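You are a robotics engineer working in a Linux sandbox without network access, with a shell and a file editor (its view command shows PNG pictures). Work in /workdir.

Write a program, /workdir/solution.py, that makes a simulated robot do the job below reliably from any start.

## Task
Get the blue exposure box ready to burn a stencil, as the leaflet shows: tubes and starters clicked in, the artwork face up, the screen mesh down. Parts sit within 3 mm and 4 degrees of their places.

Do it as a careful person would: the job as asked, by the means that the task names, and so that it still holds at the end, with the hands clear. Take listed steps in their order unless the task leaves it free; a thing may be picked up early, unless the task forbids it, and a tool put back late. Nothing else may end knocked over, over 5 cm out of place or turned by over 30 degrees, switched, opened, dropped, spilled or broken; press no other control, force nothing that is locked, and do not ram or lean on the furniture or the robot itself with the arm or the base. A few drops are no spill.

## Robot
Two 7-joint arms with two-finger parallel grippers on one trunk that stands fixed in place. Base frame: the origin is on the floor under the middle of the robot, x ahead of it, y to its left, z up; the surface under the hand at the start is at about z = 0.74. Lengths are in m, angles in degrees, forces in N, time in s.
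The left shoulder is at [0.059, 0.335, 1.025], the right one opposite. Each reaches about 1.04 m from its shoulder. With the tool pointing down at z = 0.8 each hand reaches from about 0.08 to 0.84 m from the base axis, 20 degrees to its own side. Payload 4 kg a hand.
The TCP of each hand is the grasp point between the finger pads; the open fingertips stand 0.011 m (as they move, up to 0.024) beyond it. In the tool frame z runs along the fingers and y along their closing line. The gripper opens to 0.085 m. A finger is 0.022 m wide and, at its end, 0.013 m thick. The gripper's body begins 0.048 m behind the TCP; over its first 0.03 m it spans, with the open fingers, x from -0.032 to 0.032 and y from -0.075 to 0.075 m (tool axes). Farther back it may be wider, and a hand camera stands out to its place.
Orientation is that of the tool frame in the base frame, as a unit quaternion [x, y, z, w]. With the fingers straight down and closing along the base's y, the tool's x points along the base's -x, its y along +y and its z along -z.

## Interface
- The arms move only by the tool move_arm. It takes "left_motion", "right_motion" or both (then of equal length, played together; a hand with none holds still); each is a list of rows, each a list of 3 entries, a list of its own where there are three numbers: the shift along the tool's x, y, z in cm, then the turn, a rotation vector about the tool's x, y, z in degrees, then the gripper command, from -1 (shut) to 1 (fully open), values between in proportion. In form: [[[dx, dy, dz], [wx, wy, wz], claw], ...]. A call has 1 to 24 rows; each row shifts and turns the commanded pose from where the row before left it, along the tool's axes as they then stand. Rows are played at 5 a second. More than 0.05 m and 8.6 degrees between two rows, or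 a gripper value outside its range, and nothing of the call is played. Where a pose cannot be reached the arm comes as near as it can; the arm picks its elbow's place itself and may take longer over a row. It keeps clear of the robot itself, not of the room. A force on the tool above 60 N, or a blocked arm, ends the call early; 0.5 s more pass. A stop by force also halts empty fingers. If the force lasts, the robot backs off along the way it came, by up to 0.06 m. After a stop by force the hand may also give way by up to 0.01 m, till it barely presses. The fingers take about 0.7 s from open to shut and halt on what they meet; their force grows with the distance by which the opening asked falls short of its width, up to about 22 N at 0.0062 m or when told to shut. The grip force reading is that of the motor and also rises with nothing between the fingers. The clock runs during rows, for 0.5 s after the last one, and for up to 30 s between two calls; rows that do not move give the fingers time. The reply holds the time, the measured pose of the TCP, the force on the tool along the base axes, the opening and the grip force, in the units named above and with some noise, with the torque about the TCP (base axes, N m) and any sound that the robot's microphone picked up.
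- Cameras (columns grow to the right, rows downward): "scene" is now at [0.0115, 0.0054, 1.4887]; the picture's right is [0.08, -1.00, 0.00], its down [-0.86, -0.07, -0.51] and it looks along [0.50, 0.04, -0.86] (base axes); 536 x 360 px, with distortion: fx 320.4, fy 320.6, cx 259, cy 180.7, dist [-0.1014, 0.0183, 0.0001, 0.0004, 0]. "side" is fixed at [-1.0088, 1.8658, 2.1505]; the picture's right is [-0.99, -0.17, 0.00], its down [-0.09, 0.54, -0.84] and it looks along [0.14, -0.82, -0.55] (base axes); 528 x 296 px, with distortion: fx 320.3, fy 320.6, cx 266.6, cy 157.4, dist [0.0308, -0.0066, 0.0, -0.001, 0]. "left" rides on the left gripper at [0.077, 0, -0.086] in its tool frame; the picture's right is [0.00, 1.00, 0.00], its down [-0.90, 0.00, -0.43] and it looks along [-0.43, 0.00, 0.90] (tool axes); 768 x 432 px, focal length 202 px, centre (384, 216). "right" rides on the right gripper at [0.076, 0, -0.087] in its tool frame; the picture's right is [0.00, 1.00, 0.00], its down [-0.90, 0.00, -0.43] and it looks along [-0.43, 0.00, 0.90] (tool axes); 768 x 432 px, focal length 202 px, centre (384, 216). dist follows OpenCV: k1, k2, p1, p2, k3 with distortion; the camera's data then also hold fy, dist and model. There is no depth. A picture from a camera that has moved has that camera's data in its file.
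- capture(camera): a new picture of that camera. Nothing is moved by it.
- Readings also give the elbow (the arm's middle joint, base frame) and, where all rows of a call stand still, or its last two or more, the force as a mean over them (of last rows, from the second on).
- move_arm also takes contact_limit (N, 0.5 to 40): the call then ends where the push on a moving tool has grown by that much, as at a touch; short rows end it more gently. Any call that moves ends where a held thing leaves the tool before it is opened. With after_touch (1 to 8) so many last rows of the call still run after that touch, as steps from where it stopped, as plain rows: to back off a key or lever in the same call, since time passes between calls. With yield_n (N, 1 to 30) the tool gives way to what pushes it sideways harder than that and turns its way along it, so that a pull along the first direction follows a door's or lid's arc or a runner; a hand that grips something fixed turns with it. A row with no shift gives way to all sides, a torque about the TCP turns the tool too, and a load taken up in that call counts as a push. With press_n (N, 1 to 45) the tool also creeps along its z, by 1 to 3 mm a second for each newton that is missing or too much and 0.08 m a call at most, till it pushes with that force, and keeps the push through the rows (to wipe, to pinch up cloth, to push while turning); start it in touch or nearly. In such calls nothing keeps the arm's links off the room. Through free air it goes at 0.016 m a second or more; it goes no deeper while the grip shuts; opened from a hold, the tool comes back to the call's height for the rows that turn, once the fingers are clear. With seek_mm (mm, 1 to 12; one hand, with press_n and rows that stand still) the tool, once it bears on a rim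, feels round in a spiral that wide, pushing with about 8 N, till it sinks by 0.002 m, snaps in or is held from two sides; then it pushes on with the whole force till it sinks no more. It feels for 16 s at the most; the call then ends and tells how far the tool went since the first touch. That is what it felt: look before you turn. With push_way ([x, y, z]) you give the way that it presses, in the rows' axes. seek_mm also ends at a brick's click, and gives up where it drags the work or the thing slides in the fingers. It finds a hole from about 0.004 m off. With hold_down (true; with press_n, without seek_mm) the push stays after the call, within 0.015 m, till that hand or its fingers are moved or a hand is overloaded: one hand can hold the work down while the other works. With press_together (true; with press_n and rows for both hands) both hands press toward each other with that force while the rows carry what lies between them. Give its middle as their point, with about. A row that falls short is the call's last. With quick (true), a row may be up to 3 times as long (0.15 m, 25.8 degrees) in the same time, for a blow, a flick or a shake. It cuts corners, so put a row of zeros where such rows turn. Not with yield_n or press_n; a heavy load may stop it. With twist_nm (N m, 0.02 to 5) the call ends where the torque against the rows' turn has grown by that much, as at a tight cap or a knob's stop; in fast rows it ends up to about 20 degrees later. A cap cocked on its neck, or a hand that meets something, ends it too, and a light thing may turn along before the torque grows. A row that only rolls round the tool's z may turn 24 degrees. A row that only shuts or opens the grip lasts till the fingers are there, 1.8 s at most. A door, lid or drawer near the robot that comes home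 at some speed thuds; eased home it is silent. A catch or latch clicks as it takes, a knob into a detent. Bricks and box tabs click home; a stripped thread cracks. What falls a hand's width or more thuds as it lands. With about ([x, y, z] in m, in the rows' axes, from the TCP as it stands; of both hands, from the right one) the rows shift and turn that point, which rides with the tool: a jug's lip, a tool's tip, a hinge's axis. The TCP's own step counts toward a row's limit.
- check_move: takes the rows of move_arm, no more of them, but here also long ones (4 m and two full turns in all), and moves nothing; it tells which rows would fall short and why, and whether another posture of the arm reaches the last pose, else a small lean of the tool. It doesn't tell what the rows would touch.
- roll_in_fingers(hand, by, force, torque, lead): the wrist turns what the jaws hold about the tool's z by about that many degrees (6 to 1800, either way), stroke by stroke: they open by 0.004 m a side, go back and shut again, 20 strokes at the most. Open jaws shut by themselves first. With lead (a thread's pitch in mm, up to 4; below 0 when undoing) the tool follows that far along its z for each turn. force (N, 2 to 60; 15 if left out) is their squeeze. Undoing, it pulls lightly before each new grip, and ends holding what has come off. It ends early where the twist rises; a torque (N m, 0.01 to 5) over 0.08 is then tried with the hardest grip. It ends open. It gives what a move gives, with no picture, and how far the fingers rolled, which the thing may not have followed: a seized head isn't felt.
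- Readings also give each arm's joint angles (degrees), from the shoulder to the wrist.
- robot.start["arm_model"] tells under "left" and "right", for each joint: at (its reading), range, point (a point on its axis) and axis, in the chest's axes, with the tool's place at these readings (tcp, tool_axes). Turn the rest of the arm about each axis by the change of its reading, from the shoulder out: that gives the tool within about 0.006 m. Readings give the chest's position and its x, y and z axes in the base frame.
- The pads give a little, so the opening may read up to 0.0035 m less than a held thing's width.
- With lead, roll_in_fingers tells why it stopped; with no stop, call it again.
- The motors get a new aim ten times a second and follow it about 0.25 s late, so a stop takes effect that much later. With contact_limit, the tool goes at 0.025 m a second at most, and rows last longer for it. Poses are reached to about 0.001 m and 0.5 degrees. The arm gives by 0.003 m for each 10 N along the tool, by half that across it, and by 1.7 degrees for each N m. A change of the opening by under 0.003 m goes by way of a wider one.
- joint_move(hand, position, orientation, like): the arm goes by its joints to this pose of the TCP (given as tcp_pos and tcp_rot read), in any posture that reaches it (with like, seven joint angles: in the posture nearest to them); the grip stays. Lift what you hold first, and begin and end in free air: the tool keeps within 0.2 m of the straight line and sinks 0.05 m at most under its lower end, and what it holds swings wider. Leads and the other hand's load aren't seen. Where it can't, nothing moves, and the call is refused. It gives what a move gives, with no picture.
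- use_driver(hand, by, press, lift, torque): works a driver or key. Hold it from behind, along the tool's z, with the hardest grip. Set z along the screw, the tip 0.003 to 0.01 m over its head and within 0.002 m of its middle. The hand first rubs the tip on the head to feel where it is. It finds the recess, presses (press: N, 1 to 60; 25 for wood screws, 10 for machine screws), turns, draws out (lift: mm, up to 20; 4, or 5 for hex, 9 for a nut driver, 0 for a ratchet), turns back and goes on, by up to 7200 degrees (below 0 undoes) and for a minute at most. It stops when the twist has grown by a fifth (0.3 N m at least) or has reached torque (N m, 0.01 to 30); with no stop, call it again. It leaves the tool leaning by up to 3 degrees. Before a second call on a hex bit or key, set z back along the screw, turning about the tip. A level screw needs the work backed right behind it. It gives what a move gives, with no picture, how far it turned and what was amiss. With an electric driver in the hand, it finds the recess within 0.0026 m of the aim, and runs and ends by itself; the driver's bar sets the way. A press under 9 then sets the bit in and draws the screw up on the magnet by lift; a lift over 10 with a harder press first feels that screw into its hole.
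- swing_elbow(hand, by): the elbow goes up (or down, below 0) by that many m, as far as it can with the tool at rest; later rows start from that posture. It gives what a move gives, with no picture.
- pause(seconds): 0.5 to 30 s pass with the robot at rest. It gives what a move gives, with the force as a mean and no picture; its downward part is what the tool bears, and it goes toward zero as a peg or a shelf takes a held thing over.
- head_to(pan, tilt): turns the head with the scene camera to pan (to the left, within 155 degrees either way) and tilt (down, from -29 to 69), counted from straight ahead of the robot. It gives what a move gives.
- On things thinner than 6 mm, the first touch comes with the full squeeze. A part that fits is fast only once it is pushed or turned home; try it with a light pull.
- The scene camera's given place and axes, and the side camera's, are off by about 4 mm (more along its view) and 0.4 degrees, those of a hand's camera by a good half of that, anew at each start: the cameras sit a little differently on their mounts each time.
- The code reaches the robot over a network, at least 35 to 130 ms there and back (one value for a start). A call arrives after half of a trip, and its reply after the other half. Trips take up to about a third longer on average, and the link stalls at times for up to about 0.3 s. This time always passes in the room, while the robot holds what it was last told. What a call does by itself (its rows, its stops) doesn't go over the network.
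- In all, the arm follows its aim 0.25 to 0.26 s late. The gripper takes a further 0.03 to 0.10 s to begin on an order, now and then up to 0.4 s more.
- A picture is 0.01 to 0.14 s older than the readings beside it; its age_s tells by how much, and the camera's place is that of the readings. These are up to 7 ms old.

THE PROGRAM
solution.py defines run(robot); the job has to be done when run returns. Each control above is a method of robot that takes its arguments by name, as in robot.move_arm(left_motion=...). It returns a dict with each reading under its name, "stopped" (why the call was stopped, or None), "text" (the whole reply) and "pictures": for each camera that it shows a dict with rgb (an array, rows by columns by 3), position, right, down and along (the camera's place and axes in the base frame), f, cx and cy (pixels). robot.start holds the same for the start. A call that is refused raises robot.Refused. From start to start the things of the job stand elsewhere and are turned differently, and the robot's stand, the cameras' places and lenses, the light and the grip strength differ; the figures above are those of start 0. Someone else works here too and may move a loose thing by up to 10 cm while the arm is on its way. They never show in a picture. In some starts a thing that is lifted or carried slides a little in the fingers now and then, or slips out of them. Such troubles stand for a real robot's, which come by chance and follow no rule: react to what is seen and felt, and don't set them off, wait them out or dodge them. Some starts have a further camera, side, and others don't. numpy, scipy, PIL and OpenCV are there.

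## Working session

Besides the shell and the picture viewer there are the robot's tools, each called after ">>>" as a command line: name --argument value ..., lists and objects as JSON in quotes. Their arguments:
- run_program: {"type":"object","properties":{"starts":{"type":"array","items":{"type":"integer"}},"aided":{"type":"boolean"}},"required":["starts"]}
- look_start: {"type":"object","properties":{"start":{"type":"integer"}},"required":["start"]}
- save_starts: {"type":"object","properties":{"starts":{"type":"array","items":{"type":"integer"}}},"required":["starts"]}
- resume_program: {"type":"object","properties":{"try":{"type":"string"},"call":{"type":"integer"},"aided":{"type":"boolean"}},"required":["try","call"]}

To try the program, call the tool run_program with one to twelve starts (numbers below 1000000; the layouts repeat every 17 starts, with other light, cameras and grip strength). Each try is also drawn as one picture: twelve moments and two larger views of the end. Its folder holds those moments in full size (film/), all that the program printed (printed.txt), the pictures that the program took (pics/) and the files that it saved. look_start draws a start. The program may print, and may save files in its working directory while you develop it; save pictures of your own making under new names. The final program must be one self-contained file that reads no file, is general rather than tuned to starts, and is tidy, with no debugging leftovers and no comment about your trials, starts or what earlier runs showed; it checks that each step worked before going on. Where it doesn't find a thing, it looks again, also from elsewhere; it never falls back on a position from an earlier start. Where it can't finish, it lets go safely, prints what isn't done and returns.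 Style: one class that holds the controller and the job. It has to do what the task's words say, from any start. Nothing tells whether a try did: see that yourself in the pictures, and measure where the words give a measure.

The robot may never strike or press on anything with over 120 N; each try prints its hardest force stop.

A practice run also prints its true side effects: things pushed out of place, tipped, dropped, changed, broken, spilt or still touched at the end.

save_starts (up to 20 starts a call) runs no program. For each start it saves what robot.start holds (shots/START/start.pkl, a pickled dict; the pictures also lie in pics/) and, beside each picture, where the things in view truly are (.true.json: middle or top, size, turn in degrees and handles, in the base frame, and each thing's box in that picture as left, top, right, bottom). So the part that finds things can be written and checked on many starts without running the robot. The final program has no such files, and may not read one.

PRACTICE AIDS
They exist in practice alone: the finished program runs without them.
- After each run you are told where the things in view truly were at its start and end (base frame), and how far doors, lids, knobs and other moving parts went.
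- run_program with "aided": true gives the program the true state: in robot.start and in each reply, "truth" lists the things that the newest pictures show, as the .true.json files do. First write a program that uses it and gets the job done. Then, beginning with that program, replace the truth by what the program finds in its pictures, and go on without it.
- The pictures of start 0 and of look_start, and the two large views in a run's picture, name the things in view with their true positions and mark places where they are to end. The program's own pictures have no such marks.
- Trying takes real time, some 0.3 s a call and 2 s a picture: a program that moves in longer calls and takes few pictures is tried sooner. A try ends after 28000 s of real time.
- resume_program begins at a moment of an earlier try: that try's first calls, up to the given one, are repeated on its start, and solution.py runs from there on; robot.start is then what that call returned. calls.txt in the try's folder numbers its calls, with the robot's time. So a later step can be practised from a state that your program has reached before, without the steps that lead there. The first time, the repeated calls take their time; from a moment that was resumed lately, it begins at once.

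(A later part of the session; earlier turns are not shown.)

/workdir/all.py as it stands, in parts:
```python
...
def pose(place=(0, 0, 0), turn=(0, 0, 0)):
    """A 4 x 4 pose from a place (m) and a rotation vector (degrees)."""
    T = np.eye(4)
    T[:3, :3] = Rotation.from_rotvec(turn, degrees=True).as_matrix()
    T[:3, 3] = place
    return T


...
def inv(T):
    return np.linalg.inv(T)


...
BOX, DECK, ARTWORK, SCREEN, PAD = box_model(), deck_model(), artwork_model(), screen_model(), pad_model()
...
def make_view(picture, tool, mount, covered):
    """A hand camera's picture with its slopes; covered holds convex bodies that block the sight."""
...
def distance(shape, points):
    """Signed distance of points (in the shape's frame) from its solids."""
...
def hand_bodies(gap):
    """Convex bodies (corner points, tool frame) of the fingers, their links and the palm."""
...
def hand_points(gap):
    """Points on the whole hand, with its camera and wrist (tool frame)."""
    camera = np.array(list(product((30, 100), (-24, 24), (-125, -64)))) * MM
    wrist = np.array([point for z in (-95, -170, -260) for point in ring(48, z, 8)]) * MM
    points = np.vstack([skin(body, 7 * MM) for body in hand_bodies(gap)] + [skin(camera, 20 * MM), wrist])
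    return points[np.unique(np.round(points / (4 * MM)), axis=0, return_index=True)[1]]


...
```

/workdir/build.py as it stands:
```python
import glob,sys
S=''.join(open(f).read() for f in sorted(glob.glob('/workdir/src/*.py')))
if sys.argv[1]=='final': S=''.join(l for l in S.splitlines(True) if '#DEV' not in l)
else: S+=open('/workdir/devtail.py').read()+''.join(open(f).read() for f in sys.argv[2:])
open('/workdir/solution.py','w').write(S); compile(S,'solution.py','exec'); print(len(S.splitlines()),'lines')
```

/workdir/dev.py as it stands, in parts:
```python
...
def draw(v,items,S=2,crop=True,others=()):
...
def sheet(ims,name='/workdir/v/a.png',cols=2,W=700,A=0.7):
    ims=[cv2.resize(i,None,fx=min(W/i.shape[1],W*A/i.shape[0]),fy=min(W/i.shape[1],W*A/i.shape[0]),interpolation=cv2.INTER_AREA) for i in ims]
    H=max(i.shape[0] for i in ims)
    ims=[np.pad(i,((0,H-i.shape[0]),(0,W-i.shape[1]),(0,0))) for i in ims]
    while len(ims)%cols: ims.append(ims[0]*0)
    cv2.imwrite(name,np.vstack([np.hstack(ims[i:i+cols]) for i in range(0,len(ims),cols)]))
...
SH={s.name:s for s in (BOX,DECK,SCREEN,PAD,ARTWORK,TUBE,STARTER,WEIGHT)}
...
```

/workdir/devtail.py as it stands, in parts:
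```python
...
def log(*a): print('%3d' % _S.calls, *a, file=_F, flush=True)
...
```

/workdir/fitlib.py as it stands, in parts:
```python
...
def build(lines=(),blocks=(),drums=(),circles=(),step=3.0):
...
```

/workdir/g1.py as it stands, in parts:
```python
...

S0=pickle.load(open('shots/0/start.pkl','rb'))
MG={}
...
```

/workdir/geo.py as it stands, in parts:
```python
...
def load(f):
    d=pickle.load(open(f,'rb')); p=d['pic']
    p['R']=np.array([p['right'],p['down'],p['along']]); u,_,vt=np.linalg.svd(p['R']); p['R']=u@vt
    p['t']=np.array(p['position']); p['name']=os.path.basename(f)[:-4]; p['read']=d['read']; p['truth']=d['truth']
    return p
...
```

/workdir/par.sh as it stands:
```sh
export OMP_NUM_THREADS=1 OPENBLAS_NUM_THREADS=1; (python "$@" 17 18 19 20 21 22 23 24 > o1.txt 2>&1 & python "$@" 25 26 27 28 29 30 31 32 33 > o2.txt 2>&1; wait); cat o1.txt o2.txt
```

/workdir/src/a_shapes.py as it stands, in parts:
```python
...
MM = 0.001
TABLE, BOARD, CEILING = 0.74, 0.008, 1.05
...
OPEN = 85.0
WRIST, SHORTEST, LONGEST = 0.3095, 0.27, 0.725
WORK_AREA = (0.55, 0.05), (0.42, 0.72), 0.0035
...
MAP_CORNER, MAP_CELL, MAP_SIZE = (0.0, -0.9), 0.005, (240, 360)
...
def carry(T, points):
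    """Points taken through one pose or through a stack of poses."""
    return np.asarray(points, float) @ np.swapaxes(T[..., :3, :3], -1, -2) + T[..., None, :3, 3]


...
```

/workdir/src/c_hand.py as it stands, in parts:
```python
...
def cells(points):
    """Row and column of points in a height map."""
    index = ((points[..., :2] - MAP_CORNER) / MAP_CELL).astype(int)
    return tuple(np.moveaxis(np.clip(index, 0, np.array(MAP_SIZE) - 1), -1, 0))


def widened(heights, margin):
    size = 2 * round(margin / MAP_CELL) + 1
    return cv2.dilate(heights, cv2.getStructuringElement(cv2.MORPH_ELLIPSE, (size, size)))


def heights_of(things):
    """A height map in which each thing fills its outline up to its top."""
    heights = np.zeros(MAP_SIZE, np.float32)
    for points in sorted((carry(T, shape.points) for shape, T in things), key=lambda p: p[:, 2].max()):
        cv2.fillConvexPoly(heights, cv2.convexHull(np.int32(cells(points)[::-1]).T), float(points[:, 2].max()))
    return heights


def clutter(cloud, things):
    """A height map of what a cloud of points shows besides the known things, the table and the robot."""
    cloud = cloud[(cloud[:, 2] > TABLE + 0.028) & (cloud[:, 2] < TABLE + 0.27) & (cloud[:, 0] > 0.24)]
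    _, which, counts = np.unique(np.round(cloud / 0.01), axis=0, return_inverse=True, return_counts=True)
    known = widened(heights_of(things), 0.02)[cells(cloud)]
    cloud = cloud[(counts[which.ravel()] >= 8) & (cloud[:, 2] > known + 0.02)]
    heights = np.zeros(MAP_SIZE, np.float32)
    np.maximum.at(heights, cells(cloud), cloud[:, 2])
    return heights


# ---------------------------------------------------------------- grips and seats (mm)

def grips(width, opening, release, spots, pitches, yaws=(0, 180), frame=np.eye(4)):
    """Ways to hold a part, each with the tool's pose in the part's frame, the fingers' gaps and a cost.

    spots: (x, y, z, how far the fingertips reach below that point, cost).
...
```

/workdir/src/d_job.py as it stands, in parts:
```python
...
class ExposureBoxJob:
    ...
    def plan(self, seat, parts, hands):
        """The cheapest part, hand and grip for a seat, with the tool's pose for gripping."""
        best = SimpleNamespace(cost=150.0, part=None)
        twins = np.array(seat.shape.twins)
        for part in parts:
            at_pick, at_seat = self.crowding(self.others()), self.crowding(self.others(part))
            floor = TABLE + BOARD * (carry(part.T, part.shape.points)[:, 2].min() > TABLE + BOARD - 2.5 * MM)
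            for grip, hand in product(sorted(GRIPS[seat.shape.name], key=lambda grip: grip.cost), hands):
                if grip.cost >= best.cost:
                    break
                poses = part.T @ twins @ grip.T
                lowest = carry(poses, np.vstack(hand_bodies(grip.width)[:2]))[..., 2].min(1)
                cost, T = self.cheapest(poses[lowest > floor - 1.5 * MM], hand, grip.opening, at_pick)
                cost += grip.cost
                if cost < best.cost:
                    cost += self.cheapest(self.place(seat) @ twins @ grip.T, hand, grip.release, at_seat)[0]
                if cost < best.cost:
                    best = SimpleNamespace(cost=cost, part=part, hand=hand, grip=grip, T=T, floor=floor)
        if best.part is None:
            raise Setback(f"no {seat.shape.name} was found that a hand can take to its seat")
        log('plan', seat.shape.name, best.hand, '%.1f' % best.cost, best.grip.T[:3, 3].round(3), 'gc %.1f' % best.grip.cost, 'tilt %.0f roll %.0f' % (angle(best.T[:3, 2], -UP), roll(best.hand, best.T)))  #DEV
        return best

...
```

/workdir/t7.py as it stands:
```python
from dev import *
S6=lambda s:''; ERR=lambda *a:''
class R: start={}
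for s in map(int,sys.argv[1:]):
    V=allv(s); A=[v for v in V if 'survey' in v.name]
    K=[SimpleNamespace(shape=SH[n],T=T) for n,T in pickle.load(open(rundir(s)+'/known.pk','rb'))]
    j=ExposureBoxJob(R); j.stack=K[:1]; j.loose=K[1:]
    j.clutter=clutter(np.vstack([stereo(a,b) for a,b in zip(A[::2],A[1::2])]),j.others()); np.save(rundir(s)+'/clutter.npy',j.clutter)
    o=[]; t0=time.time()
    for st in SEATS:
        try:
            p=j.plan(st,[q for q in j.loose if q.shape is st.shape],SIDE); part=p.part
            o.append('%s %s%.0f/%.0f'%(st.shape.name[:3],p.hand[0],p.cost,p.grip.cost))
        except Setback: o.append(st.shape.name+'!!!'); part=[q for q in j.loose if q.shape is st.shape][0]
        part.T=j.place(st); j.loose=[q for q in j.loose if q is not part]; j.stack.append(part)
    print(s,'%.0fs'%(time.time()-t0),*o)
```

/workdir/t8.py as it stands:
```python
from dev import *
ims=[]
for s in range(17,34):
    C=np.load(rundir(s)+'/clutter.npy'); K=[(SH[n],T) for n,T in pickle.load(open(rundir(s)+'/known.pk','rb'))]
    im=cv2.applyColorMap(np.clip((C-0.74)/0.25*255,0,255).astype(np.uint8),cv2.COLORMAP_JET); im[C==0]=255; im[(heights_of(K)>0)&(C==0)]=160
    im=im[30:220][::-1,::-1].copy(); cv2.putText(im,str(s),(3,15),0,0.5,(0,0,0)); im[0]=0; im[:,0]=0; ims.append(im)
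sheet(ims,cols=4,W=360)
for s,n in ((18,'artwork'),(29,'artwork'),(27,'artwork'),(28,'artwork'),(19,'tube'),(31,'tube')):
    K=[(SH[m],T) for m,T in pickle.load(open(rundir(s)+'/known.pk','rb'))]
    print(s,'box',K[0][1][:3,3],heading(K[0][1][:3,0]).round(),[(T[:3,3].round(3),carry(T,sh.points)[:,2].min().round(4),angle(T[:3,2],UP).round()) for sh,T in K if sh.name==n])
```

View /workdir/v/a.png

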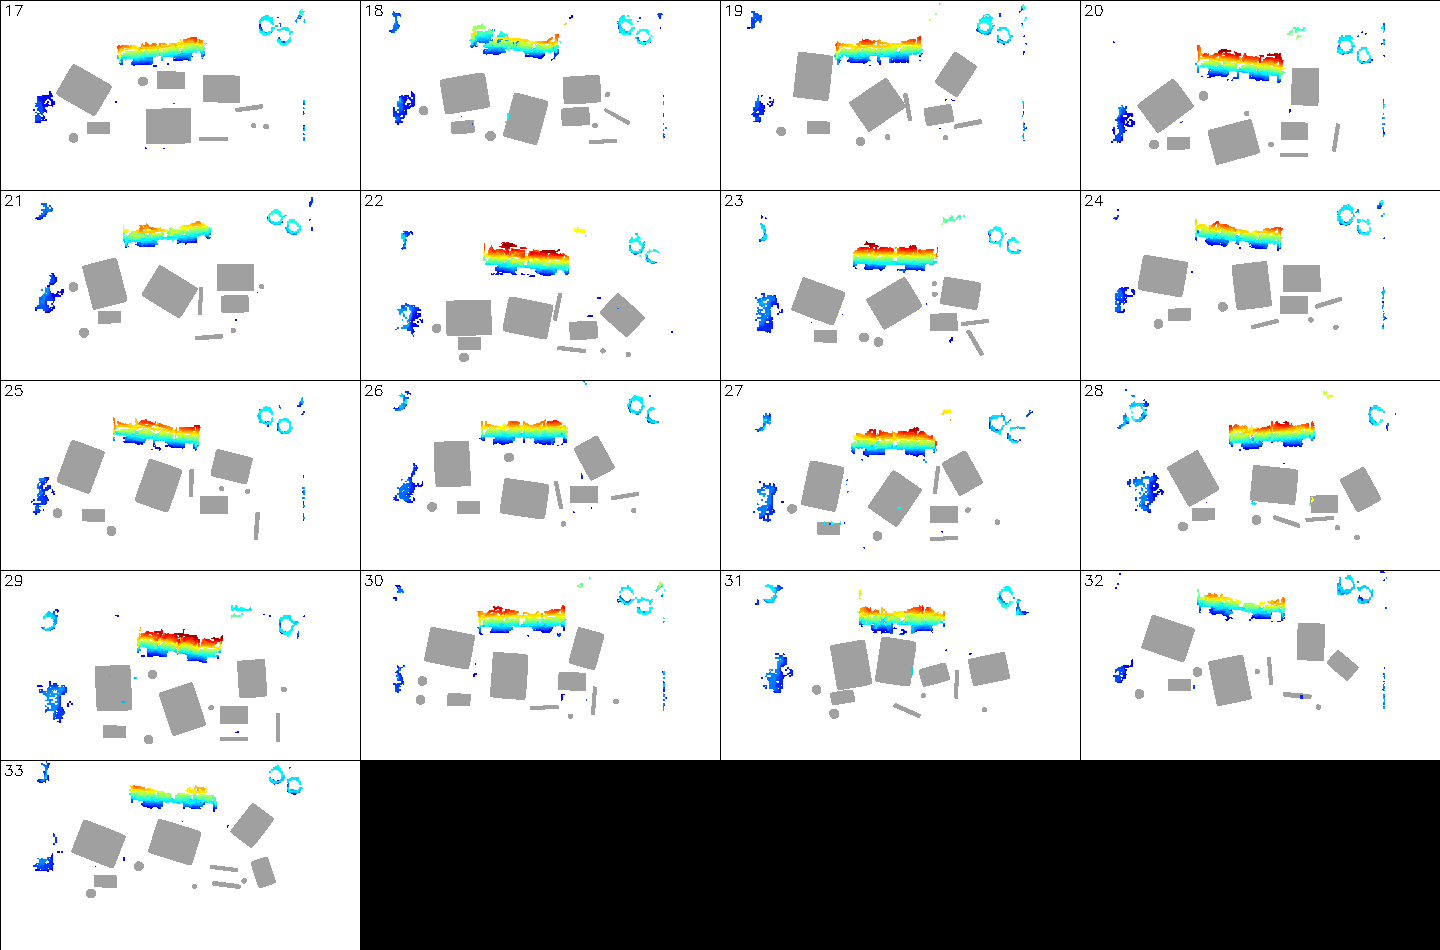

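```bash
cd /workdir && python - <<'E'
import pickle
D=pickle.load(open('shots/0/start.pkl','rb')); m=D['arm_model']['left']
print([j['range'] for j in (m['joints'] if 'joints' in m else m.values() if False else []) ] or str(m)[:1200])
p='src/c_hand.py'; s=open(p).read()
old=s[s.index('def clutter('):s.index('# ---------------------------------------------------------------- grips')]
new='''def clutter(cloud, things):
    """A height map of what a cloud of points shows besides the known things; beside the table all counts as wall."""
    cloud = cloud[(cloud[:, 0] > 0.24) & (cloud[:, 2] < TABLE + 0.27)]
    _, which, counts = np.unique(np.round(cloud / 0.01), axis=0, return_inverse=True, return_counts=True)
    cloud = cloud[counts[which.ravel()] >= 8]
    heights = np.zeros(MAP_SIZE, np.float32)
    np.maximum.at(heights, cells(cloud), cloud[:, 2])
    heights[(heights < TABLE + 0.028) | (widened(heights_of(things), 0.01) > 0)] = 0
    labels = cv2.connectedComponents(np.uint8(widened(heights, MAP_CELL) > 0))[1]
    heights[np.bincount(labels.ravel(), heights.ravel() > 0)[labels] < 40] = 0
    right, left = np.percentile(cells(cloud[np.abs(cloud[:, 2] - TABLE) < 0.01])[1], (0.05, 99.95)).astype(int)
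    heights[:, :right] = heights[:, left + 1:] = CEILING + 0.3
    return heights


'''
s=s.replace(old,new); open(p,'w').write(s)
p='src/a_shapes.py'; s=open(p).read()
s=s.replace("0.3095, 0.27, 0.725","0.3095, 0.25, 0.725"); open(p,'w').write(s)
p='src/d_job.py'; s=open(p).read()
s=s.replace('''            floor = TABLE + BOARD * (carry(part.T, part.shape.points)[:, 2].min() > TABLE + BOARD - 2.5 * MM)
''','''            foot = carry(part.T, part.shape.points)[:, 2].min()
            floor = TABLE + BOARD * (foot > TABLE + BOARD - 2.5 * MM)
''').replace("poses[lowest > floor - 1.5 * MM]","poses[lowest > min(floor, foot) - 0.5 * MM]")
open(p,'w').write(s)
E
bash par.sh t7.py; python t8.py >/dev/null
```

```text
{'at': [-12.39, 31.49, -51.17, 78.29, 24.3, 81.49, 141.92], 'range': [[-175.0, 175.0], [-126.0, 126.0], [-175.0, 175.0], [2.0, 145.0], [-175.0, 175.0], [-117.0, 117.0], [-175.0, 175.0]], 'point': [[0.06, 0.33, -0.1284], [0.0588, 0.3353, 0.0], [0.1648, 0.3651, 0.1794], [0.2689, 0.3838, 0.3614], [0.4279, 0.2519, 0.3332], [0.5103, 0.1871, 0.3176], [0.5102, 0.187, 0.1501]], 'axis': [[0.0, 0.0, -1.0], [-0.2146, 0.9767, 0.0], [0.5102, 0.1121, 0.8527], [0.5142, 0.755, -0.4069], [0.7786, -0.6099, -0.1476], [0.6167, 0.7872, 0.0001], [0.0003, -0.0001, -1.0]], 'slides': [False, False, False, False, False, False, False], 'tcp': [0.5103, 0.187, 0.0081], 'tool_axes': [[-1.0, -0.0001, -0.0003], [-0.0001, 1.0, -0.0001], [0.0003, -0.0001, -1.0]]}
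17 32s tub r3/0 tub r1/0 sta r1/0 sta r2/0 dec l4/0 art l4/0 scr r6/0 pad l1/0 wei l2/0 wei l2/0
18 34s tub r3/0 tub r1/0 sta r2/0 sta r2/0 dec l4/0 art l4/0 scr r6/0 pad r1/0 wei l2/0 wei l4/1
19 30s tub r5/0 tub l5/2 sta l1/0 sta r1/0 dec l4/0 art l4/0 scr r7/0 pad r2/0 wei l2/0 wei l2/0
20 36s tub r4/0 tub r2/0 sta l1/0 sta l1/0 dec l4/0 art l4/0 scr r8/0 pad r2/0 wei l2/0 wei l2/0
21 28s tub r3/0 tub r3/1 sta r1/0 sta r2/1 dec l4/0 art l4/0 scr r6/0 pad r0/0 wei l2/0 wei l3/0
22 46s tub r3/0 tub r3/2 sta r3/1 sta r2/1 dec l4/0 art l7/0 scr r6/0 pad r1/0 wei l2/0 wei l4/1
23 31s tub r3/0 tub r0/0 sta r1/0 sta r2/0 dec l4/0 art l4/0 scr r6/0 pad r0/0 wei l2/0 wei l2/0
24 32s tub l3/0 tub r1/0 sta r3/1 sta r1/0 dec l4/0 art l4/0 scr r6/0 pad r1/0 wei l2/0 wei l2/0
25 33s tub l5/1 tub r2/0 sta r1/0 sta r1/0 dec l4/0 art l4/0 scr r6/0 pad r2/0 wei l2/0 wei l7/3
26 32s tub r4/0 tub r3/0 sta r1/0 sta r2/0 dec l4/0 art l4/0 scr r6/0 pad r1/0 wei l2/0 wei l2/0
27 28s tub r3/0 tub r1/0 sta r1/0 sta r2/0 dec l4/0 art l4/0 scr r6/0 pad r0/0 wei l2/0 wei l2/0
28 38s tub r3/0 tub r4/0 sta r1/0 sta r1/0 dec l4/0 art l5/0 scr r6/0 pad r0/0 wei l2/0 wei r2/0
29 30s tub r3/0 tub r1/0 sta r1/0 sta r1/0 dec l4/0 art l11/0 scr r6/0 pad r0/0 wei l2/0 wei l4/1
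30 29s tub l3/0 tub r3/0 sta r2/0 sta r3/0 dec l4/0 art l4/0 scr r7/0 pad l3/0 wei l2/0 wei l2/0
31 26s tub l3/0 tub r0/0 sta l2/0 sta r1/0 dec l4/0 art l4/0 scr r6/0 pad r1/0 wei l4/1 wei l4/1
32 32s tub l3/0 tub r3/0 sta l1/0 sta r3/0 dec l4/0 art l4/0 scr r7/0 pad r3/0 wei l2/0 wei l2/0
33 25s tub r3/0 tub r1/0 sta l1/0 sta r1/0 dec l4/0 art l6/0 scr r7/0 pad r1/0 wei l4/1 wei l4/1
```

View /workdir/v/a.png

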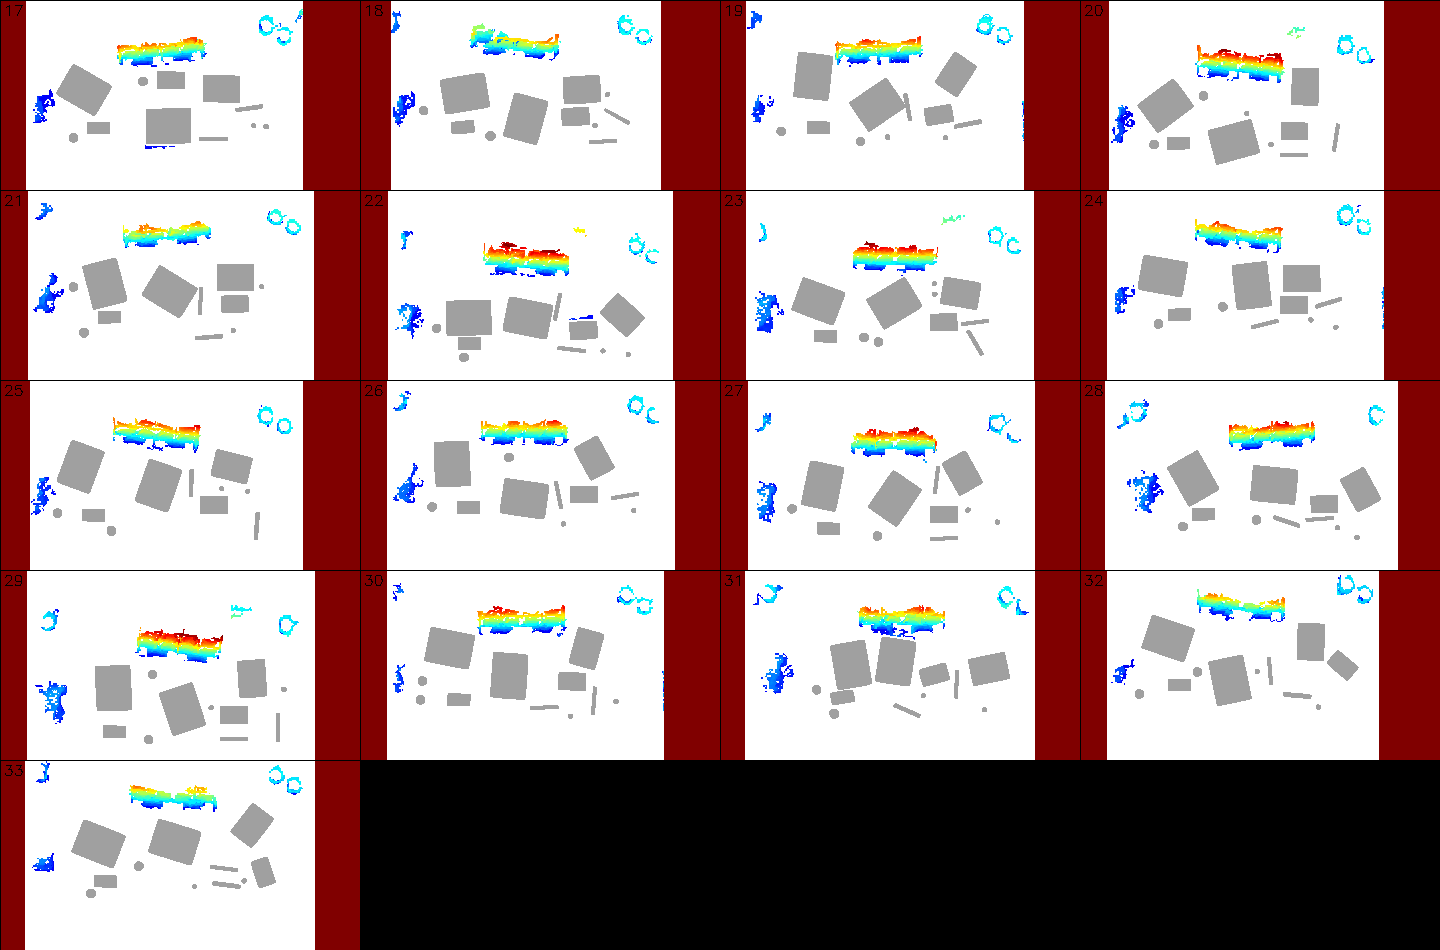

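```bash
cd /workdir
python build.py dev
```

```text
1351 lines
```

>>> run_program --starts '[34,35]' --aided true

```text
start 34: the program ran to its end; ended at 858 s after 350 calls; force stops 0; side effects: none; picture: runs/011_start34/film.png
truly, at the start (base frame, m): exposure box middle [0.469, 0.058, 0.771], turned 92.0 degrees; window deck middle [0.65, 0.48, 0.773], turned -120.0 degrees; artwork plate middle [0.462, 0.41, 0.761], turned -90.0 degrees; coated screen middle [0.656, -0.209, 0.768], turned -91.0 degrees; pressure pad middle [0.698, 0.046, 0.767], turned 90.0 degrees; ring weight middle [0.411, 0.533, 0.758], turned 10.0 degrees; ring weight middle [0.693, 0.186, 0.75], turned 7.0 degrees; lamp tube middle [0.406, -0.166, 0.76], turned -91.0 degrees; lamp tube middle [0.56, -0.345, 0.755], turned 97.0 degrees; lamp starter middle [0.467, -0.432, 0.758], turned 155.0 degrees; lamp starter middle [0.473, -0.368, 0.758], turned 23.0 degrees; deck board middle [0.562, 0.41, 0.749], turned -90.0 degrees; lamp board middle [0.559, -0.208, 0.75], turned -91.0 degrees
truly, at the end (base frame, m): exposure box middle [0.469, 0.058, 0.771], turned 92.0 degrees; window deck middle [0.65, 0.48, 0.773], turned -120.0 degrees; artwork plate middle [0.462, 0.41, 0.761], turned -90.0 degrees; coated screen middle [0.656, -0.209, 0.768], turned -91.0 degrees; pressure pad middle [0.698, 0.046, 0.767], turned 90.0 degrees; ring weight middle [0.411, 0.533, 0.758], turned 10.0 degrees; ring weight middle [0.693, 0.186, 0.75], turned 7.0 degrees; lamp tube middle [0.423, 0.057, 0.774], turned -88.0 degrees; lamp tube middle [0.466, 0.058, 0.774], turned -88.0 degrees; lamp starter middle [0.467, -0.432, 0.758], turned 155.0 degrees; lamp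 starter middle [0.473, -0.368, 0.758], turned 23.0 degrees; deck board middle [0.562, 0.41, 0.749], turned -90.0 degrees; lamp board middle [0.559, -0.208, 0.75], turned -91.0 degrees
Not done: tube, starter, starter, deck, artwork, screen, pad, weight, weight (the left arm didn't get where it was sent).

start 35: the program ran to its end; ended at 1971 s after 813 calls; force stops 0; side effects: none; picture: runs/011_start35/film.png
truly, at the start (base frame, m): exposure box middle [0.506, 0.072, 0.771], turned 165.0 degrees; window deck middle [0.632, 0.376, 0.773], turned 100.0 degrees; artwork plate middle [0.464, 0.387, 0.761], turned -85.0 degrees; coated screen middle [0.65, -0.21, 0.768], turned -87.0 degrees; pressure pad middle [0.516, -0.178, 0.775], turned -87.0 degrees; ring weight middle [0.547, 0.582, 0.75], turned 26.0 degrees; ring weight middle [0.42, 0.249, 0.757], turned -169.0 degrees; lamp tube middle [0.392, -0.315, 0.756], turned 92.0 degrees; lamp tube middle [0.517, -0.384, 0.753], turned 61.0 degrees; lamp starter middle [0.473, -0.276, 0.766], turned 139.0 degrees; lamp starter middle [0.627, -0.337, 0.766], turned -152.0 degrees; lamp board middle [0.553, -0.216, 0.75], turned -87.0 degrees; deck board middle [0.564, 0.395, 0.749], turned -85.0 degrees
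truly, at the end (base frame, m): exposure box middle [0.505, 0.072, 0.771], turned 164.0 degrees; window deck middle [0.632, 0.376, 0.773], turned 100.0 degrees; artwork plate middle [0.464, 0.387, 0.761], turned -85.0 degrees; coated screen middle [0.65, -0.21, 0.768], turned -87.0 degrees; pressure pad middle [0.516, -0.178, 0.775], turned -87.0 degrees; ring weight middle [0.547, 0.582, 0.75], turned 26.0 degrees; ring weight middle [0.42, 0.249, 0.757], turned -169.0 degrees; lamp tube middle [0.404, -0.322, 0.756], turned 92.0 degrees; lamp tube middle [0.493, 0.028, 0.774], turned -16.0 degrees; lamp starter middle [0.473, -0.276, 0.766], turned 139.0 degrees; lamp starter middle [0.627, -0.337, 0.766], turned -152.0 degrees; deck board middle [0.564, 0.395, 0.749], turned -85.0 degrees; lamp board middle [0.553, -0.216, 0.75], turned -87.0 degrees
Not done: tube, tube, starter, starter, deck, artwork, screen, pad, weight, weight (the tube didn't go into its seat).
```

```bash
cd /workdir; cut -c1-190 runs/011_start34/log.txt | head -75; tail -3 runs/011_start34/log.txt
```

```text
 28 stack box 0.61 e(-0.5 0.1 -1.9)
 36     > {} left hand out of reach, approached as far as the arm can: row 12 (row 12: joint 1 at its end (1 is at the shou F [-0.2, 1.1, 0.4] J [ 175  -55   97   86   54   86 -142]
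 37 mount left [-0.1 0.0 0.1|0.7 1.2 2.9]
 38     > {} left hand out of reach, approached as far as the arm can: row 2 (row 2: joint 1 at its end (1 is at the should F [0.5, 0.0, 0.2] J [ 175  -51   96   82   51   90 -139]
 39 SETBACK the left arm didn't get where it was sent
 66 stack box 0.82 e(-0.5 -0.1 -1.0)
 74 mount right [-0.1 0.1 0.1|-0.3 2.1 -1.3]
 74 found deck 0.74 [0.65 0.48 0.76] e(-0.8 0.3 0.8)
 74 found screen 0.84 [ 0.66 -0.21  0.76] e(-0.2 -0.5 0.3)
 74 found pad 0.66 [0.7  0.04 0.74] e(1.1 -0.8 -0.8)
 74 found artwork 0.80 [0.46 0.41 0.76] e(-0.9 0.3 0.8)
 74 found tube 0.63 [ 0.56 -0.35  0.75] e(0.5 -1.7 -1.8)
 74 found tube 0.56 [ 0.41 -0.17  0.76] e(-0.8 -1.7 -1.9)
 74 found weight 0.86 [0.69 0.19 0.75] e(1.6 -0.3 -2.5)
 74 found weight 0.81 [0.41 0.53 0.76] e(-0.3 -0.5 1.7)
 74 found starter 0.86 [ 0.47 -0.43  0.76] e(0.0 -1.4 -0.9)
 74 found starter 0.83 [ 0.47 -0.37  0.76] e(-0.6 -0.4 3.1)
 74 plan tube right 3.2 [-0.02  0.    0.  ] gc 0.0 tilt 3 roll 64
 79  confirm tube 0.72 300 [0.8 -1.6 -1.7|-2.5 -1.8 -0.4] e(0.5 -2.0 0.9)
 79 plan tube right 3.2 [-0.02  0.    0.  ] gc 0.0 tilt 3 roll 64
 81  confirm tube 0.71 450 [0.0 -0.2 0.1|-0.1 -0.2 0.0] e(0.7 -1.9 1.0)
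 85  at grip False [-0.0 0.4 -0.3|-0.1 -0.2 -0.4]
 86  gap 15.5
 89   held 0.67 [-0.2 -0.0 -0.0|0.2 0.7 -0.2] | 0.75 [-1.3 0.8 0.1|0.3 0.5 -1.5] 122
 91   held 0.65 [-0.1 -0.1 0.1|-0.1 0.4 -0.0] | 0.67 [-0.9 0.8 0.2|-0.0 0.3 -1.2] 123
 91  confirm box 0.82 1894 [-0.0 0.0 -0.0|-1.7 -1.6 1.2] e(1.1 -1.7 0.1)
 94   held 0.68 [-0.3 0.1 0.2|0.2 0.8 -0.1] | 0.72 [-1.3 1.2 0.2|0.3 0.5 -1.5] 123
 94  confirm box 0.80 2609 [-0.1 0.1 -0.0|-0.1 -0.1 0.0] e(1.1 -1.7 0.1)
 95  hover [-0.1 0.1 0.2|0.3 -0.1 0.3] tilt 15 roll 45
 96     > {'contact_limit': 4} heard: snap / stopped in row 13 (right hand): the force on the tool changed by as much as was asked; the commanded pose now  F [2.9, 0.9, 0.2]
 96  down True True h 0.7 [-0.1 0.1 0.2|-0.4 -0.0 -0.7]
 97  press True h 0.7
 98   held 0.63 [-0.1 -0.3 0.1|0.2 0.4 -0.0] | 0.68 [-0.6 -1.2 0.1|0.2 0.2 1.2] 121
 98  in seat 0.9 mm 0.3 deg h 0.7
105  confirm box 0.81 2006 [0.2 -0.0 0.0|0.1 0.2 0.0] e(1.0 -1.6 0.2)
105  confirm tube 0.54 285 [-0.1 0.2 0.1|0.1 -0.5 0.1] e(1.4 -2.3 0.7)
105 CHECK tube 0.8 mm 0.5 deg -91.5|-0.5 -0.4 0.4] True
105 plan tube right 0.8 [-0.02  0.    0.  ] gc 0.0 tilt 5 roll 98
109  confirm tube 0.73 299 [-1.3 -2.1 11.6|-3.2 0.9 0.2] e(0.6 -1.8 1.5)
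109 plan tube right 0.8 [-0.02  0.    0.  ] gc 0.0 tilt 7 roll -81
112  confirm tube 0.65 449 [-0.6 -0.6 0.0|-1.1 1.0 0.5] e(0.2 -1.4 3.0)
116  at grip False [-0.3 -0.1 0.1|-0.0 0.0 -0.1]
117  gap 15.6
121   held 0.31 [-0.1 0.0 0.2|27.2 0.5 -0.0] | 0.70 [-1.1 1.9 0.2|-3.5 0.3 1.4] 98
123   held 0.79 [-0.0 0.2 -0.1|-0.3 0.1 0.1] | 0.78 [-0.1 0.3 -0.1|-0.3 0.1 -0.0] 121
123  confirm box 0.80 1729 [-0.0 -0.0 -0.0|-0.0 0.2 0.2] e(0.7 -1.7 0.4)
126   held 0.72 [-0.1 0.1 -0.2|-0.2 0.3 -0.0] | 0.73 [-0.4 0.2 -0.2|-0.1 0.2 -0.2] 121
126  confirm box 0.79 2509 [-0.1 0.1 0.0|-0.1 -0.1 0.1] e(0.8 -1.8 0.6)
130  hover [0.0 0.2 0.0|0.0 0.9 0.5] tilt 9 roll 48
131     > {'contact_limit': 4} heard: snap / stopped in row 13 (right hand): the force on the tool changed by as much as was asked; the commanded pose now  F [-0.4, -1.8, 0.1]
131  down True True h 1.5 [0.0 0.2 0.0|0.3 0.2 -1.6]
132  press True h 1.4
133   held 0.64 [-0.0 0.2 -0.0|-0.4 0.2 0.1] | 0.66 [-0.1 -0.9 -0.1|-0.5 0.1 1.7] 119
133  in seat 1.4 mm 0.4 deg h 1.3
134     > {} heard: pop F [-0.3, 0.8, 0.0]
140  confirm box 0.79 2265 [0.1 -0.0 0.0|0.2 0.1 -0.4] e(0.7 -1.6 0.2)
140  confirm tube 0.66 299 [-0.2 0.5 0.1|2.7 -0.5 0.1] e(0.7 -2.0 -0.8)
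140 CHECK tube 1.5 mm 0.5 deg 91.5|-0.3 -1.0 -1.0] False
140 plan tube left 1.7 [-0.02  0.    0.  ] gc 0.0 tilt 8 roll -54
143     > {} left hand out of reach, approached as far as the arm can: row 15 (row 15: joint 1 at its end (1 is at the shou F [-0.2, 0.4, 0.5] J [176 -53  91  68  48 106  20]
143 SETBACK the left arm didn't get where it was sent
155     > {} left hand out of reach, approached as far as the arm can: row 4 (row 4: joint 1 at its end (1 is at the should F [-0.3, -0.5, 0.5] J [175 -55  95  55  58 106  37]
169 stack box 0.71 e(-0.5 -0.6 -0.9)
169 found deck 0.76 [0.65 0.48 0.76] e(-0.7 0.3 1.1)
169 found screen 0.87 [ 0.66 -0.21  0.76] e(-0.1 -0.7 -0.3)
169 found pad 0.73 [0.7  0.04 0.74] e(0.5 -1.0 -1.4)
169 found artwork 0.83 [0.46 0.41 0.76] e(-0.7 0.5 0.8)
169 found tube 0.38 [0.42 0.08 0.81] e(-3.8 25.6 30.7)
169 found weight 0.84 [0.69 0.19 0.75] e(0.6 -0.2 -1.4)
169 found weight 0.58 [0.52 0.17 0.78] e(-170.0 -20.6 28.0)
169 found starter 0.78 [ 0.47 -0.43  0.76] e(-0.2 -1.2 -0.1)
169 found starter 0.77 [ 0.47 -0.37  0.76] e(-0.4 -0.9 1.5)
169 plan tube left 2.3 [-0.02  0.    0.  ] gc 0.4 tilt 20 roll -55
174  confirm tube 0.29 270 [-3.0 -0.6 -0.4|4.6 -0.1 -5.6] e(-3.7 20.7 25.3)
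174 SETBACK the tube isn't where it was
346     > {} left hand out of reach, approached as far as the arm can: row 21 (row 21: joint 1 at its end (1 is at the shou F [-1.5, -0.1, 0.5] J [175 -50  90  74  51 100 -61]
347 SETBACK the left arm didn't get where it was sent
350 END real 1495 s, sim 858.0
```

```bash
cd /workdir && grep -v "found\|held\|confirm" runs/011_start35/log.txt | sed 's/the force on the tool changed by as much as was asked; the commanded pose now//; s/(right hand): //' | cut -c1-150 | head -42; tail -1 runs/011_start35/log.txt; python - <<'E'
import pickle,glob,numpy as np
for f in sorted(glob.glob('runs/011_start34/v*.pk'))[:40:2]:
    D=pickle.load(open(f,'rb')); r=D['read']; h=D['hand']
    print(f[-7:-3],h,np.round(r[h+'_tcp_pos'],2),np.round(r[h+'_joint angles']).astype(int),np.round(r[h+'_elbow'],2),r['clock'])
E
head -8 runs/011_start34/calls.txt | cut -c1-200
```

```text
 28 stack box 0.67 e(-0.2 -2.9 0.7)
 37 mount left [-0.3 0.0 0.0|-0.1 0.7 0.9]
 47 mount right [0.1 0.1 0.1|1.1 1.2 -4.4]
 47 plan tube right 3.0 [-0.02  0.    0.  ] gc 0.0 tilt 4 roll 67
 52 plan tube right 3.0 [-0.02  0.    0.  ] gc 0.0 tilt 5 roll 67
 58  at grip False [0.3 -0.1 0.2|0.8 -0.2 -0.5]
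 59  gap 15.8
 69  hover [-0.2 -0.1 -0.0|-0.1 0.2 0.0] tilt 16 roll -55
 70     > {'contact_limit': 4} heard: snap / stopped in row 13   F [-0.7, 0.7, 0.0]
 70  down True True h 2.3 [0.0 -0.0 -0.0|0.2 0.2 -2.4]
 71  press True h 2.1
 72  in seat 2.1 mm 0.5 deg h 2.1
 73     > {} heard: pop F [-0.6, 0.1, 0.5]
 79 CHECK tube 1.2 mm 2.0 deg  -164.7|0.5 0.3 1.0] False
 79 plan tube right 5.3 [-0.02  0.    0.  ] gc 0.0 tilt 9 roll -93
 83 plan tube right 5.1 [-0.02  0.    0.  ] gc 0.0 tilt 2 roll 89
 90  at grip False [-0.3 -0.2 -0.1|-0.6 -0.8 -0.3]
 91  gap 15.9
104  hover [-0.1 0.1 -0.5|-0.5 0.2 0.1] tilt 15 roll -55
105     > {'contact_limit': 4} heard: snap / stopped in row 7  l F [-0.3, 0.1, 0.1]
105  down True True h 16.6 [-0.1 0.0 -0.5|-0.5 4.2 -16.0]
106  in seat 16.5 mm 0.5 deg h 16.5
118  hover [0.2 0.0 -0.1|-0.5 -0.9 0.6] tilt 15 roll -55
119     > {'contact_limit': 4} stopped in row 6  l F [0.1, -0.1, 0.6]
119  down True False h 16.5 [-0.1 -0.2 -0.1|0.2 3.8 -16.0]
120     > {'press_n': 9, 'seek_mm': 2.5} the right tool went since the first touch: [0.0014, 0.0051, -0.0014] F [1.9, 2.5, 6.1]
120  seek h 14.9 [-0.3 0.2 -0.8|0.3 -2.6 -16.1]
121  in seat 16.3 mm 1.2 deg h 14.9
133  hover [-0.5 0.0 0.1|1.3 -0.1 -0.1] tilt 15 roll -56
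134     > {'contact_limit': 4} stopped in row 5  l F [0.7, 0.0, -0.1]
134  down True False h 16.6 [-0.5 0.0 0.1|0.3 4.0 -16.1]
135     > {'press_n': 9, 'seek_mm': 3.0} the right tool went since the first touch: [-0.0001, 0.0005, 0.0] F [-6.1, 0.5, 8.9]
135  seek h 16.5 [-0.1 0.8 -4.2|0.1 3.5 -16.1]
136  in seat 16.4 mm 4.3 deg h 16.4
148  hover [-0.2 0.4 -0.3|0.5 -0.6 -0.6] tilt 15 roll -55
149     > {'contact_limit': 4} stopped in row 6  l F [-0.4, -0.2, 0.5]
149  down True False h 16.4 [-0.2 0.4 -0.3|-0.1 2.7 -16.3]
150     > {'press_n': 9, 'seek_mm': 3.5} the right tool went since the first touch: [-0.0003, 0.0065, -0.0017] F [1.1, 2.9, 5.5]
150  seek h 14.5 [-0.1 0.6 -3.4|-2.0 -3.8 -16.0]
151  in seat 18.5 mm 3.8 deg h 16.4
152 SETBACK the tube didn't go into its seat
155     > {'contact_limit': 4} stopped in row 10   F [-0.5, 0.2, 0.5]
813 END real 3313 s, sim 1970.5
v005 left [0.48 0.5  1.05] [132 -22 146  82  12  80 104] [0.18 0.43 1.41] 13.2
v009 left [0.48 0.3  1.05] [151 -19 138  88  13  78  76] [0.18 0.38 1.42] 18.6
v013 left [0.48 0.1  1.05] [173 -32 123  78  26  85  41] [0.28 0.34 1.38] 23.7
v018 right [ 0.48 -0.42  1.05] [-31  20 -27  84   9  78  93] [ 0.18 -0.41  1.42] 32.9
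v022 right [ 0.48 -0.22  1.05] [ -7  21 -32  84  11  79  65] [ 0.21 -0.36  1.42] 38.3
v026 right [ 0.48 -0.02  1.05] [ 20  33 -30  65  16  86  42] [ 0.27 -0.26  1.38] 43.5
v031 left [0.49 0.07 0.95] [174 -45 115  84  41  77  82] [0.36 0.35 1.32] 63.7
v035 left [0.44 0.06 0.95] [175 -40 116  92  37  72 -67] [0.32 0.34 1.35] 71.5
v043 left [0.48 0.5  1.05] [113 -53  79  83  54 103  65] [0.2  0.63 1.28] 91.6
v047 left [0.48 0.3  1.05] [134 -46  83  88  46  96  42] [0.27 0.53 1.32] 96.8
v051 left [0.48 0.1  1.05] [167 -45  95  77  45  96  26] [0.35 0.38 1.32] 102.0
v056 right [ 0.48 -0.42  1.05] [-27  18 -21  85   7  78  95] [ 0.17 -0.39  1.42] 111.2
v060 right [ 0.48 -0.22  1.05] [ -4  19 -26  84   8  78  68] [ 0.2  -0.35  1.42] 116.6
v064 right [ 0.48 -0.02  1.05] [ 23  32 -26  65  14  86  44] [ 0.27 -0.25  1.38] 121.9
v068 right [0.5  0.04 0.95] [ 23  46 -38  65  27  78  96] [ 0.34 -0.22  1.32] 139.4
v072 right [0.44 0.05 0.95] [ 43  36  -4  75   3  70 -39] [ 0.24 -0.17  1.37] 147.0
v077 right [ 0.4  -0.17  0.85] [ 15  26 -17 116  16  39  46] [ 0.24 -0.29  1.4 ] 189.2
v081 right [ 0.41 -0.17  0.82] [ 11  33 -19 112  14  40  51] [ 0.28 -0.3   1.38] 196.8
v091 right [ 0.38 -0.01  0.89] [ 24  40 -25  86   6  68  44] [ 0.31 -0.23  1.35] 214.0
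v098 right [0.43 0.05 0.79] [ 29  56 -22  72   9  66  43] [ 0.36 -0.17  1.26] 226.9
1 2.3 s swing_elbow
2 4.0 s swing_elbow
3 9.2 s move_arm
4 13.2 s move_arm
5 13.3 s capture
6 15.3 s move_arm
7 15.4 s capture
8 18.6 s move_arm
```

```bash
cd /workdir && cat >> dev.py <<'E'
def lv(run,n):
    D=pickle.load(open(glob.glob(f'/workdir/runs/{run}*')[-1]+'/v%03d.pk'%n,'rb')); h=D['hand']; r=D['read']
    D['pic']['rgb']=cv2.imdecode(D['pic']['rgb'],1)
    tool=pose(r[h+'_tcp_pos'],Rotation.from_quat(r[h+'_tcp_rot']).as_rotvec(degrees=True))
    v=make_view(D['pic'],tool,np.zeros(6) if D['mount'] is None else D['mount'],[carry(tool,b) for b in hand_bodies(r[h+'_finger_gap']*1000)])
    v.truth=D['truth']; v.raw=D['pic']['rgb']; v.D=D; v.hand=h; v.n=n; v.parts=[(SH[a],T) for a,T in D['parts']]
    v.held=D['held'] and (SH[D['held'][0]],tool@D['held'][1])
    return v
def nums(run): return [int(f[-6:-3]) for f in sorted(glob.glob(glob.glob(f'/workdir/runs/{run}*')[-1]+'/v???.pk'))]
S6=lambda s:'[%.1f %.1f %.1f|%.1f %.1f %.1f]'%(*np.degrees(s[:3]),*(s[3:]*1000))
E
sed -n '/^ 4[7-9]\|^ [5-9][0-9]\|^10[0-6]/p' runs/011_start35/log.txt | grep "held\|confirm tube" | cut -c1-150; python - <<'E'
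from dev import *
print(nums('011_start35')[20:45])
ims=[]
for r,n in (('011_start34',121),('011_start34',133),('011_start35',72),('011_start35',106)):
    v=lv(r,n); im=draw(v,[v.held],S=4,crop=False); ims.append(im[60*4:360*4,300*4:470*4])
sheet(ims,cols=4,W=440,A=1.8)
E
```

```text
 52  confirm tube 0.66 299 [0.2 -0.0 3.0|0.4 -0.6 -0.7] e(1.2 -0.8 -0.1)
 54  confirm tube 0.67 446 [-0.1 -0.0 0.1|-0.1 0.0 -0.0] e(1.2 -0.8 0.0)
 63   held 0.57 [0.1 -0.4 -0.5|-0.1 -0.3 -0.1] | 0.75 [0.3 1.2 -0.2|0.4 -0.1 -2.7] 119
 65   held 0.72 [-0.1 -0.1 -0.0|0.3 0.2 0.1] | 0.74 [-0.3 -0.7 -0.0|0.2 0.1 0.9] 119
 68   held 0.66 [0.1 0.0 0.2|-0.2 -0.2 0.0] | 0.67 [0.2 -0.4 0.2|-0.3 -0.2 0.6] 117
 72   held 0.59 [0.0 0.4 0.3|-0.2 -0.1 0.1] | 0.54 [0.2 -0.1 0.5|-0.6 -0.1 1.4] 109
 79  confirm tube 0.48 286 [-0.2 -1.5 -0.1|1.2 -0.7 -0.6] e(0.4 0.3 1.5)
 83  confirm tube 0.67 272 [-4.6 8.6 2.2|-1.4 -1.6 1.3] e(0.4 0.1 0.4)
 86  confirm tube 0.67 419 [-0.1 0.1 0.0|-0.4 -0.3 -0.3] e(0.6 -0.2 0.8)
 95   held 0.57 [-0.0 -0.1 0.0|0.4 0.0 -0.1] | 0.60 [0.1 1.0 -0.1|0.5 -0.0 -1.5] 119
 97   held 0.71 [0.0 -0.2 -0.1|0.5 -0.1 -0.1] | 0.72 [0.2 -0.1 -0.1|0.7 -0.1 -0.5] 121
100   held 0.62 [0.0 -0.1 0.0|0.4 -0.0 -0.1] | 0.63 [0.1 0.0 -0.0|0.6 -0.0 -0.4] 121
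106   held 0.64 [0.0 0.0 -0.0|0.6 -0.1 -0.0] | 0.66 [0.1 0.6 -0.1|0.7 -0.0 -0.8] 120
[50, 52, 54, 63, 65, 68, 72, 77, 79, 81, 83, 86, 95, 97, 100, 106, 109, 111, 114, 121, 124, 126, 129, 136, 139]
```

View /workdir/v/a.png

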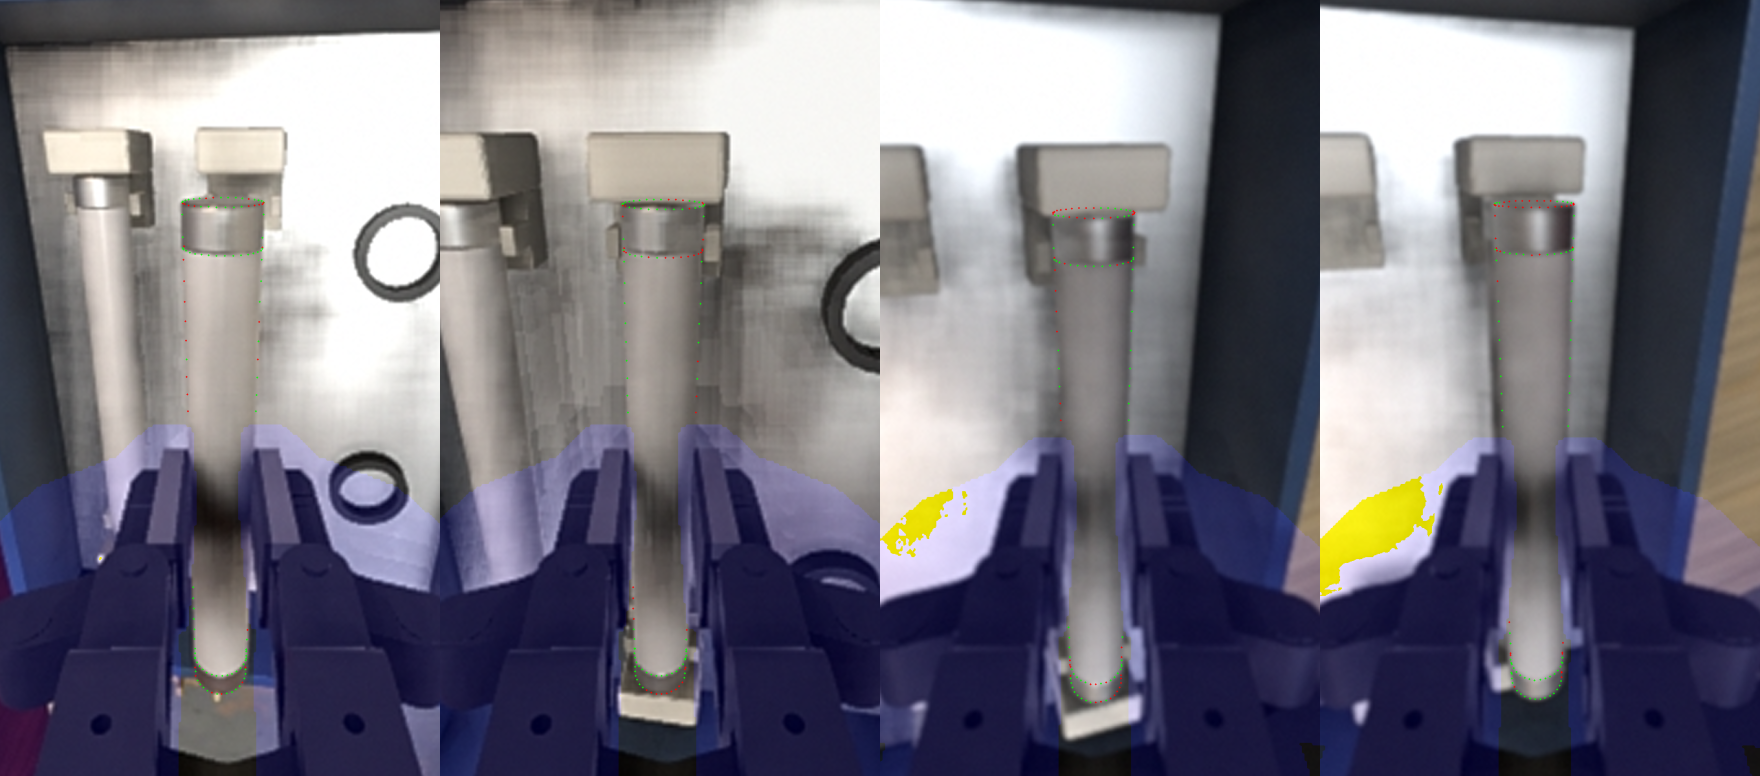

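```bash
cd /workdir && python - <<'E'
from dev import *
ims=[]
for r,n in (('011_start35',72),('011_start35',106),('011_start35',121),('011_start35',136)):
    v=lv(r,n); B=v.parts[0][1]; ims.append(draw(v,[v.parts[0]],S=2,crop=False,others=[v.held]))
    L=inv(B)@v.held[1]; print(n,'tube in box',L[:3,3]*1000,L[:3,2],'tool z',(inv(B)@v.tool)[:3,2],'room',distance(BOX,carry(inv(B)@v.tool,hand_points(15.5))).min()*1000, v.D['read']['right_contact_force'],v.D['read']['right_torque'])
    print([(t['name'],t['centre'],t['yaw'],t['tilt']) for t in v.truth if t['name'] in('lamp tube','exposure box')])
sheet(ims,cols=2,W=880,A=0.6)
E
```

```text
72 tube in box [-0.29 45.55 36.08] [-1.   -0.    0.01] tool z [ 0.02  0.26 -0.96] room 7.450898809556891 [-2.8, -1.3, 9.2] [-0.05, 0.0, -0.03]
[('exposure box', [0.506, 0.072, 0.771], 165.0, 0), ('lamp tube', [0.392, -0.315, 0.756], 92.0, 9), ('lamp tube', [0.494, 0.028, 0.774], -15.0, 27)]
106 tube in box [ 0.34 45.86 50.51] [-1.   -0.01  0.  ] tool z [ 0.    0.26 -0.97] room 14.56205182198322 [-0.3, 0.1, 0.1] [0.02, 0.02, -0.01]
[('exposure box', [0.506, 0.072, 0.771], 165.0, 0), ('lamp tube', [0.494, 0.028, 0.79], -15.0, 26), ('lamp tube', [0.494, 0.028, 0.774], -15.0, 28)]
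121 tube in box [ 0.31 39.38 48.89] [-1.   -0.02 -0.  ] tool z [-0.    0.26 -0.96] room 20.88328860012384 [1.9, 2.5, 6.1] [0.02, 0.01, -0.07]
[('exposure box', [0.506, 0.072, 0.771], 165.0, 0), ('lamp tube', [0.496, 0.034, 0.788], -14.0, 26), ('lamp tube', [0.494, 0.028, 0.774], -15.0, 28)]
136 tube in box [-0.71 44.6  50.36] [-1.   -0.07 -0.01] tool z [-0.02  0.26 -0.97] room 14.89246511656113 [-6.1, 0.5, 8.9] [-0.07, 0.02, 0.05]
[('exposure box', [0.506, 0.072, 0.771], 165.0, 0), ('lamp tube', [0.495, 0.029, 0.79], -11.0, 26), ('lamp tube', [0.494, 0.028, 0.774], -15.0, 28)]
```

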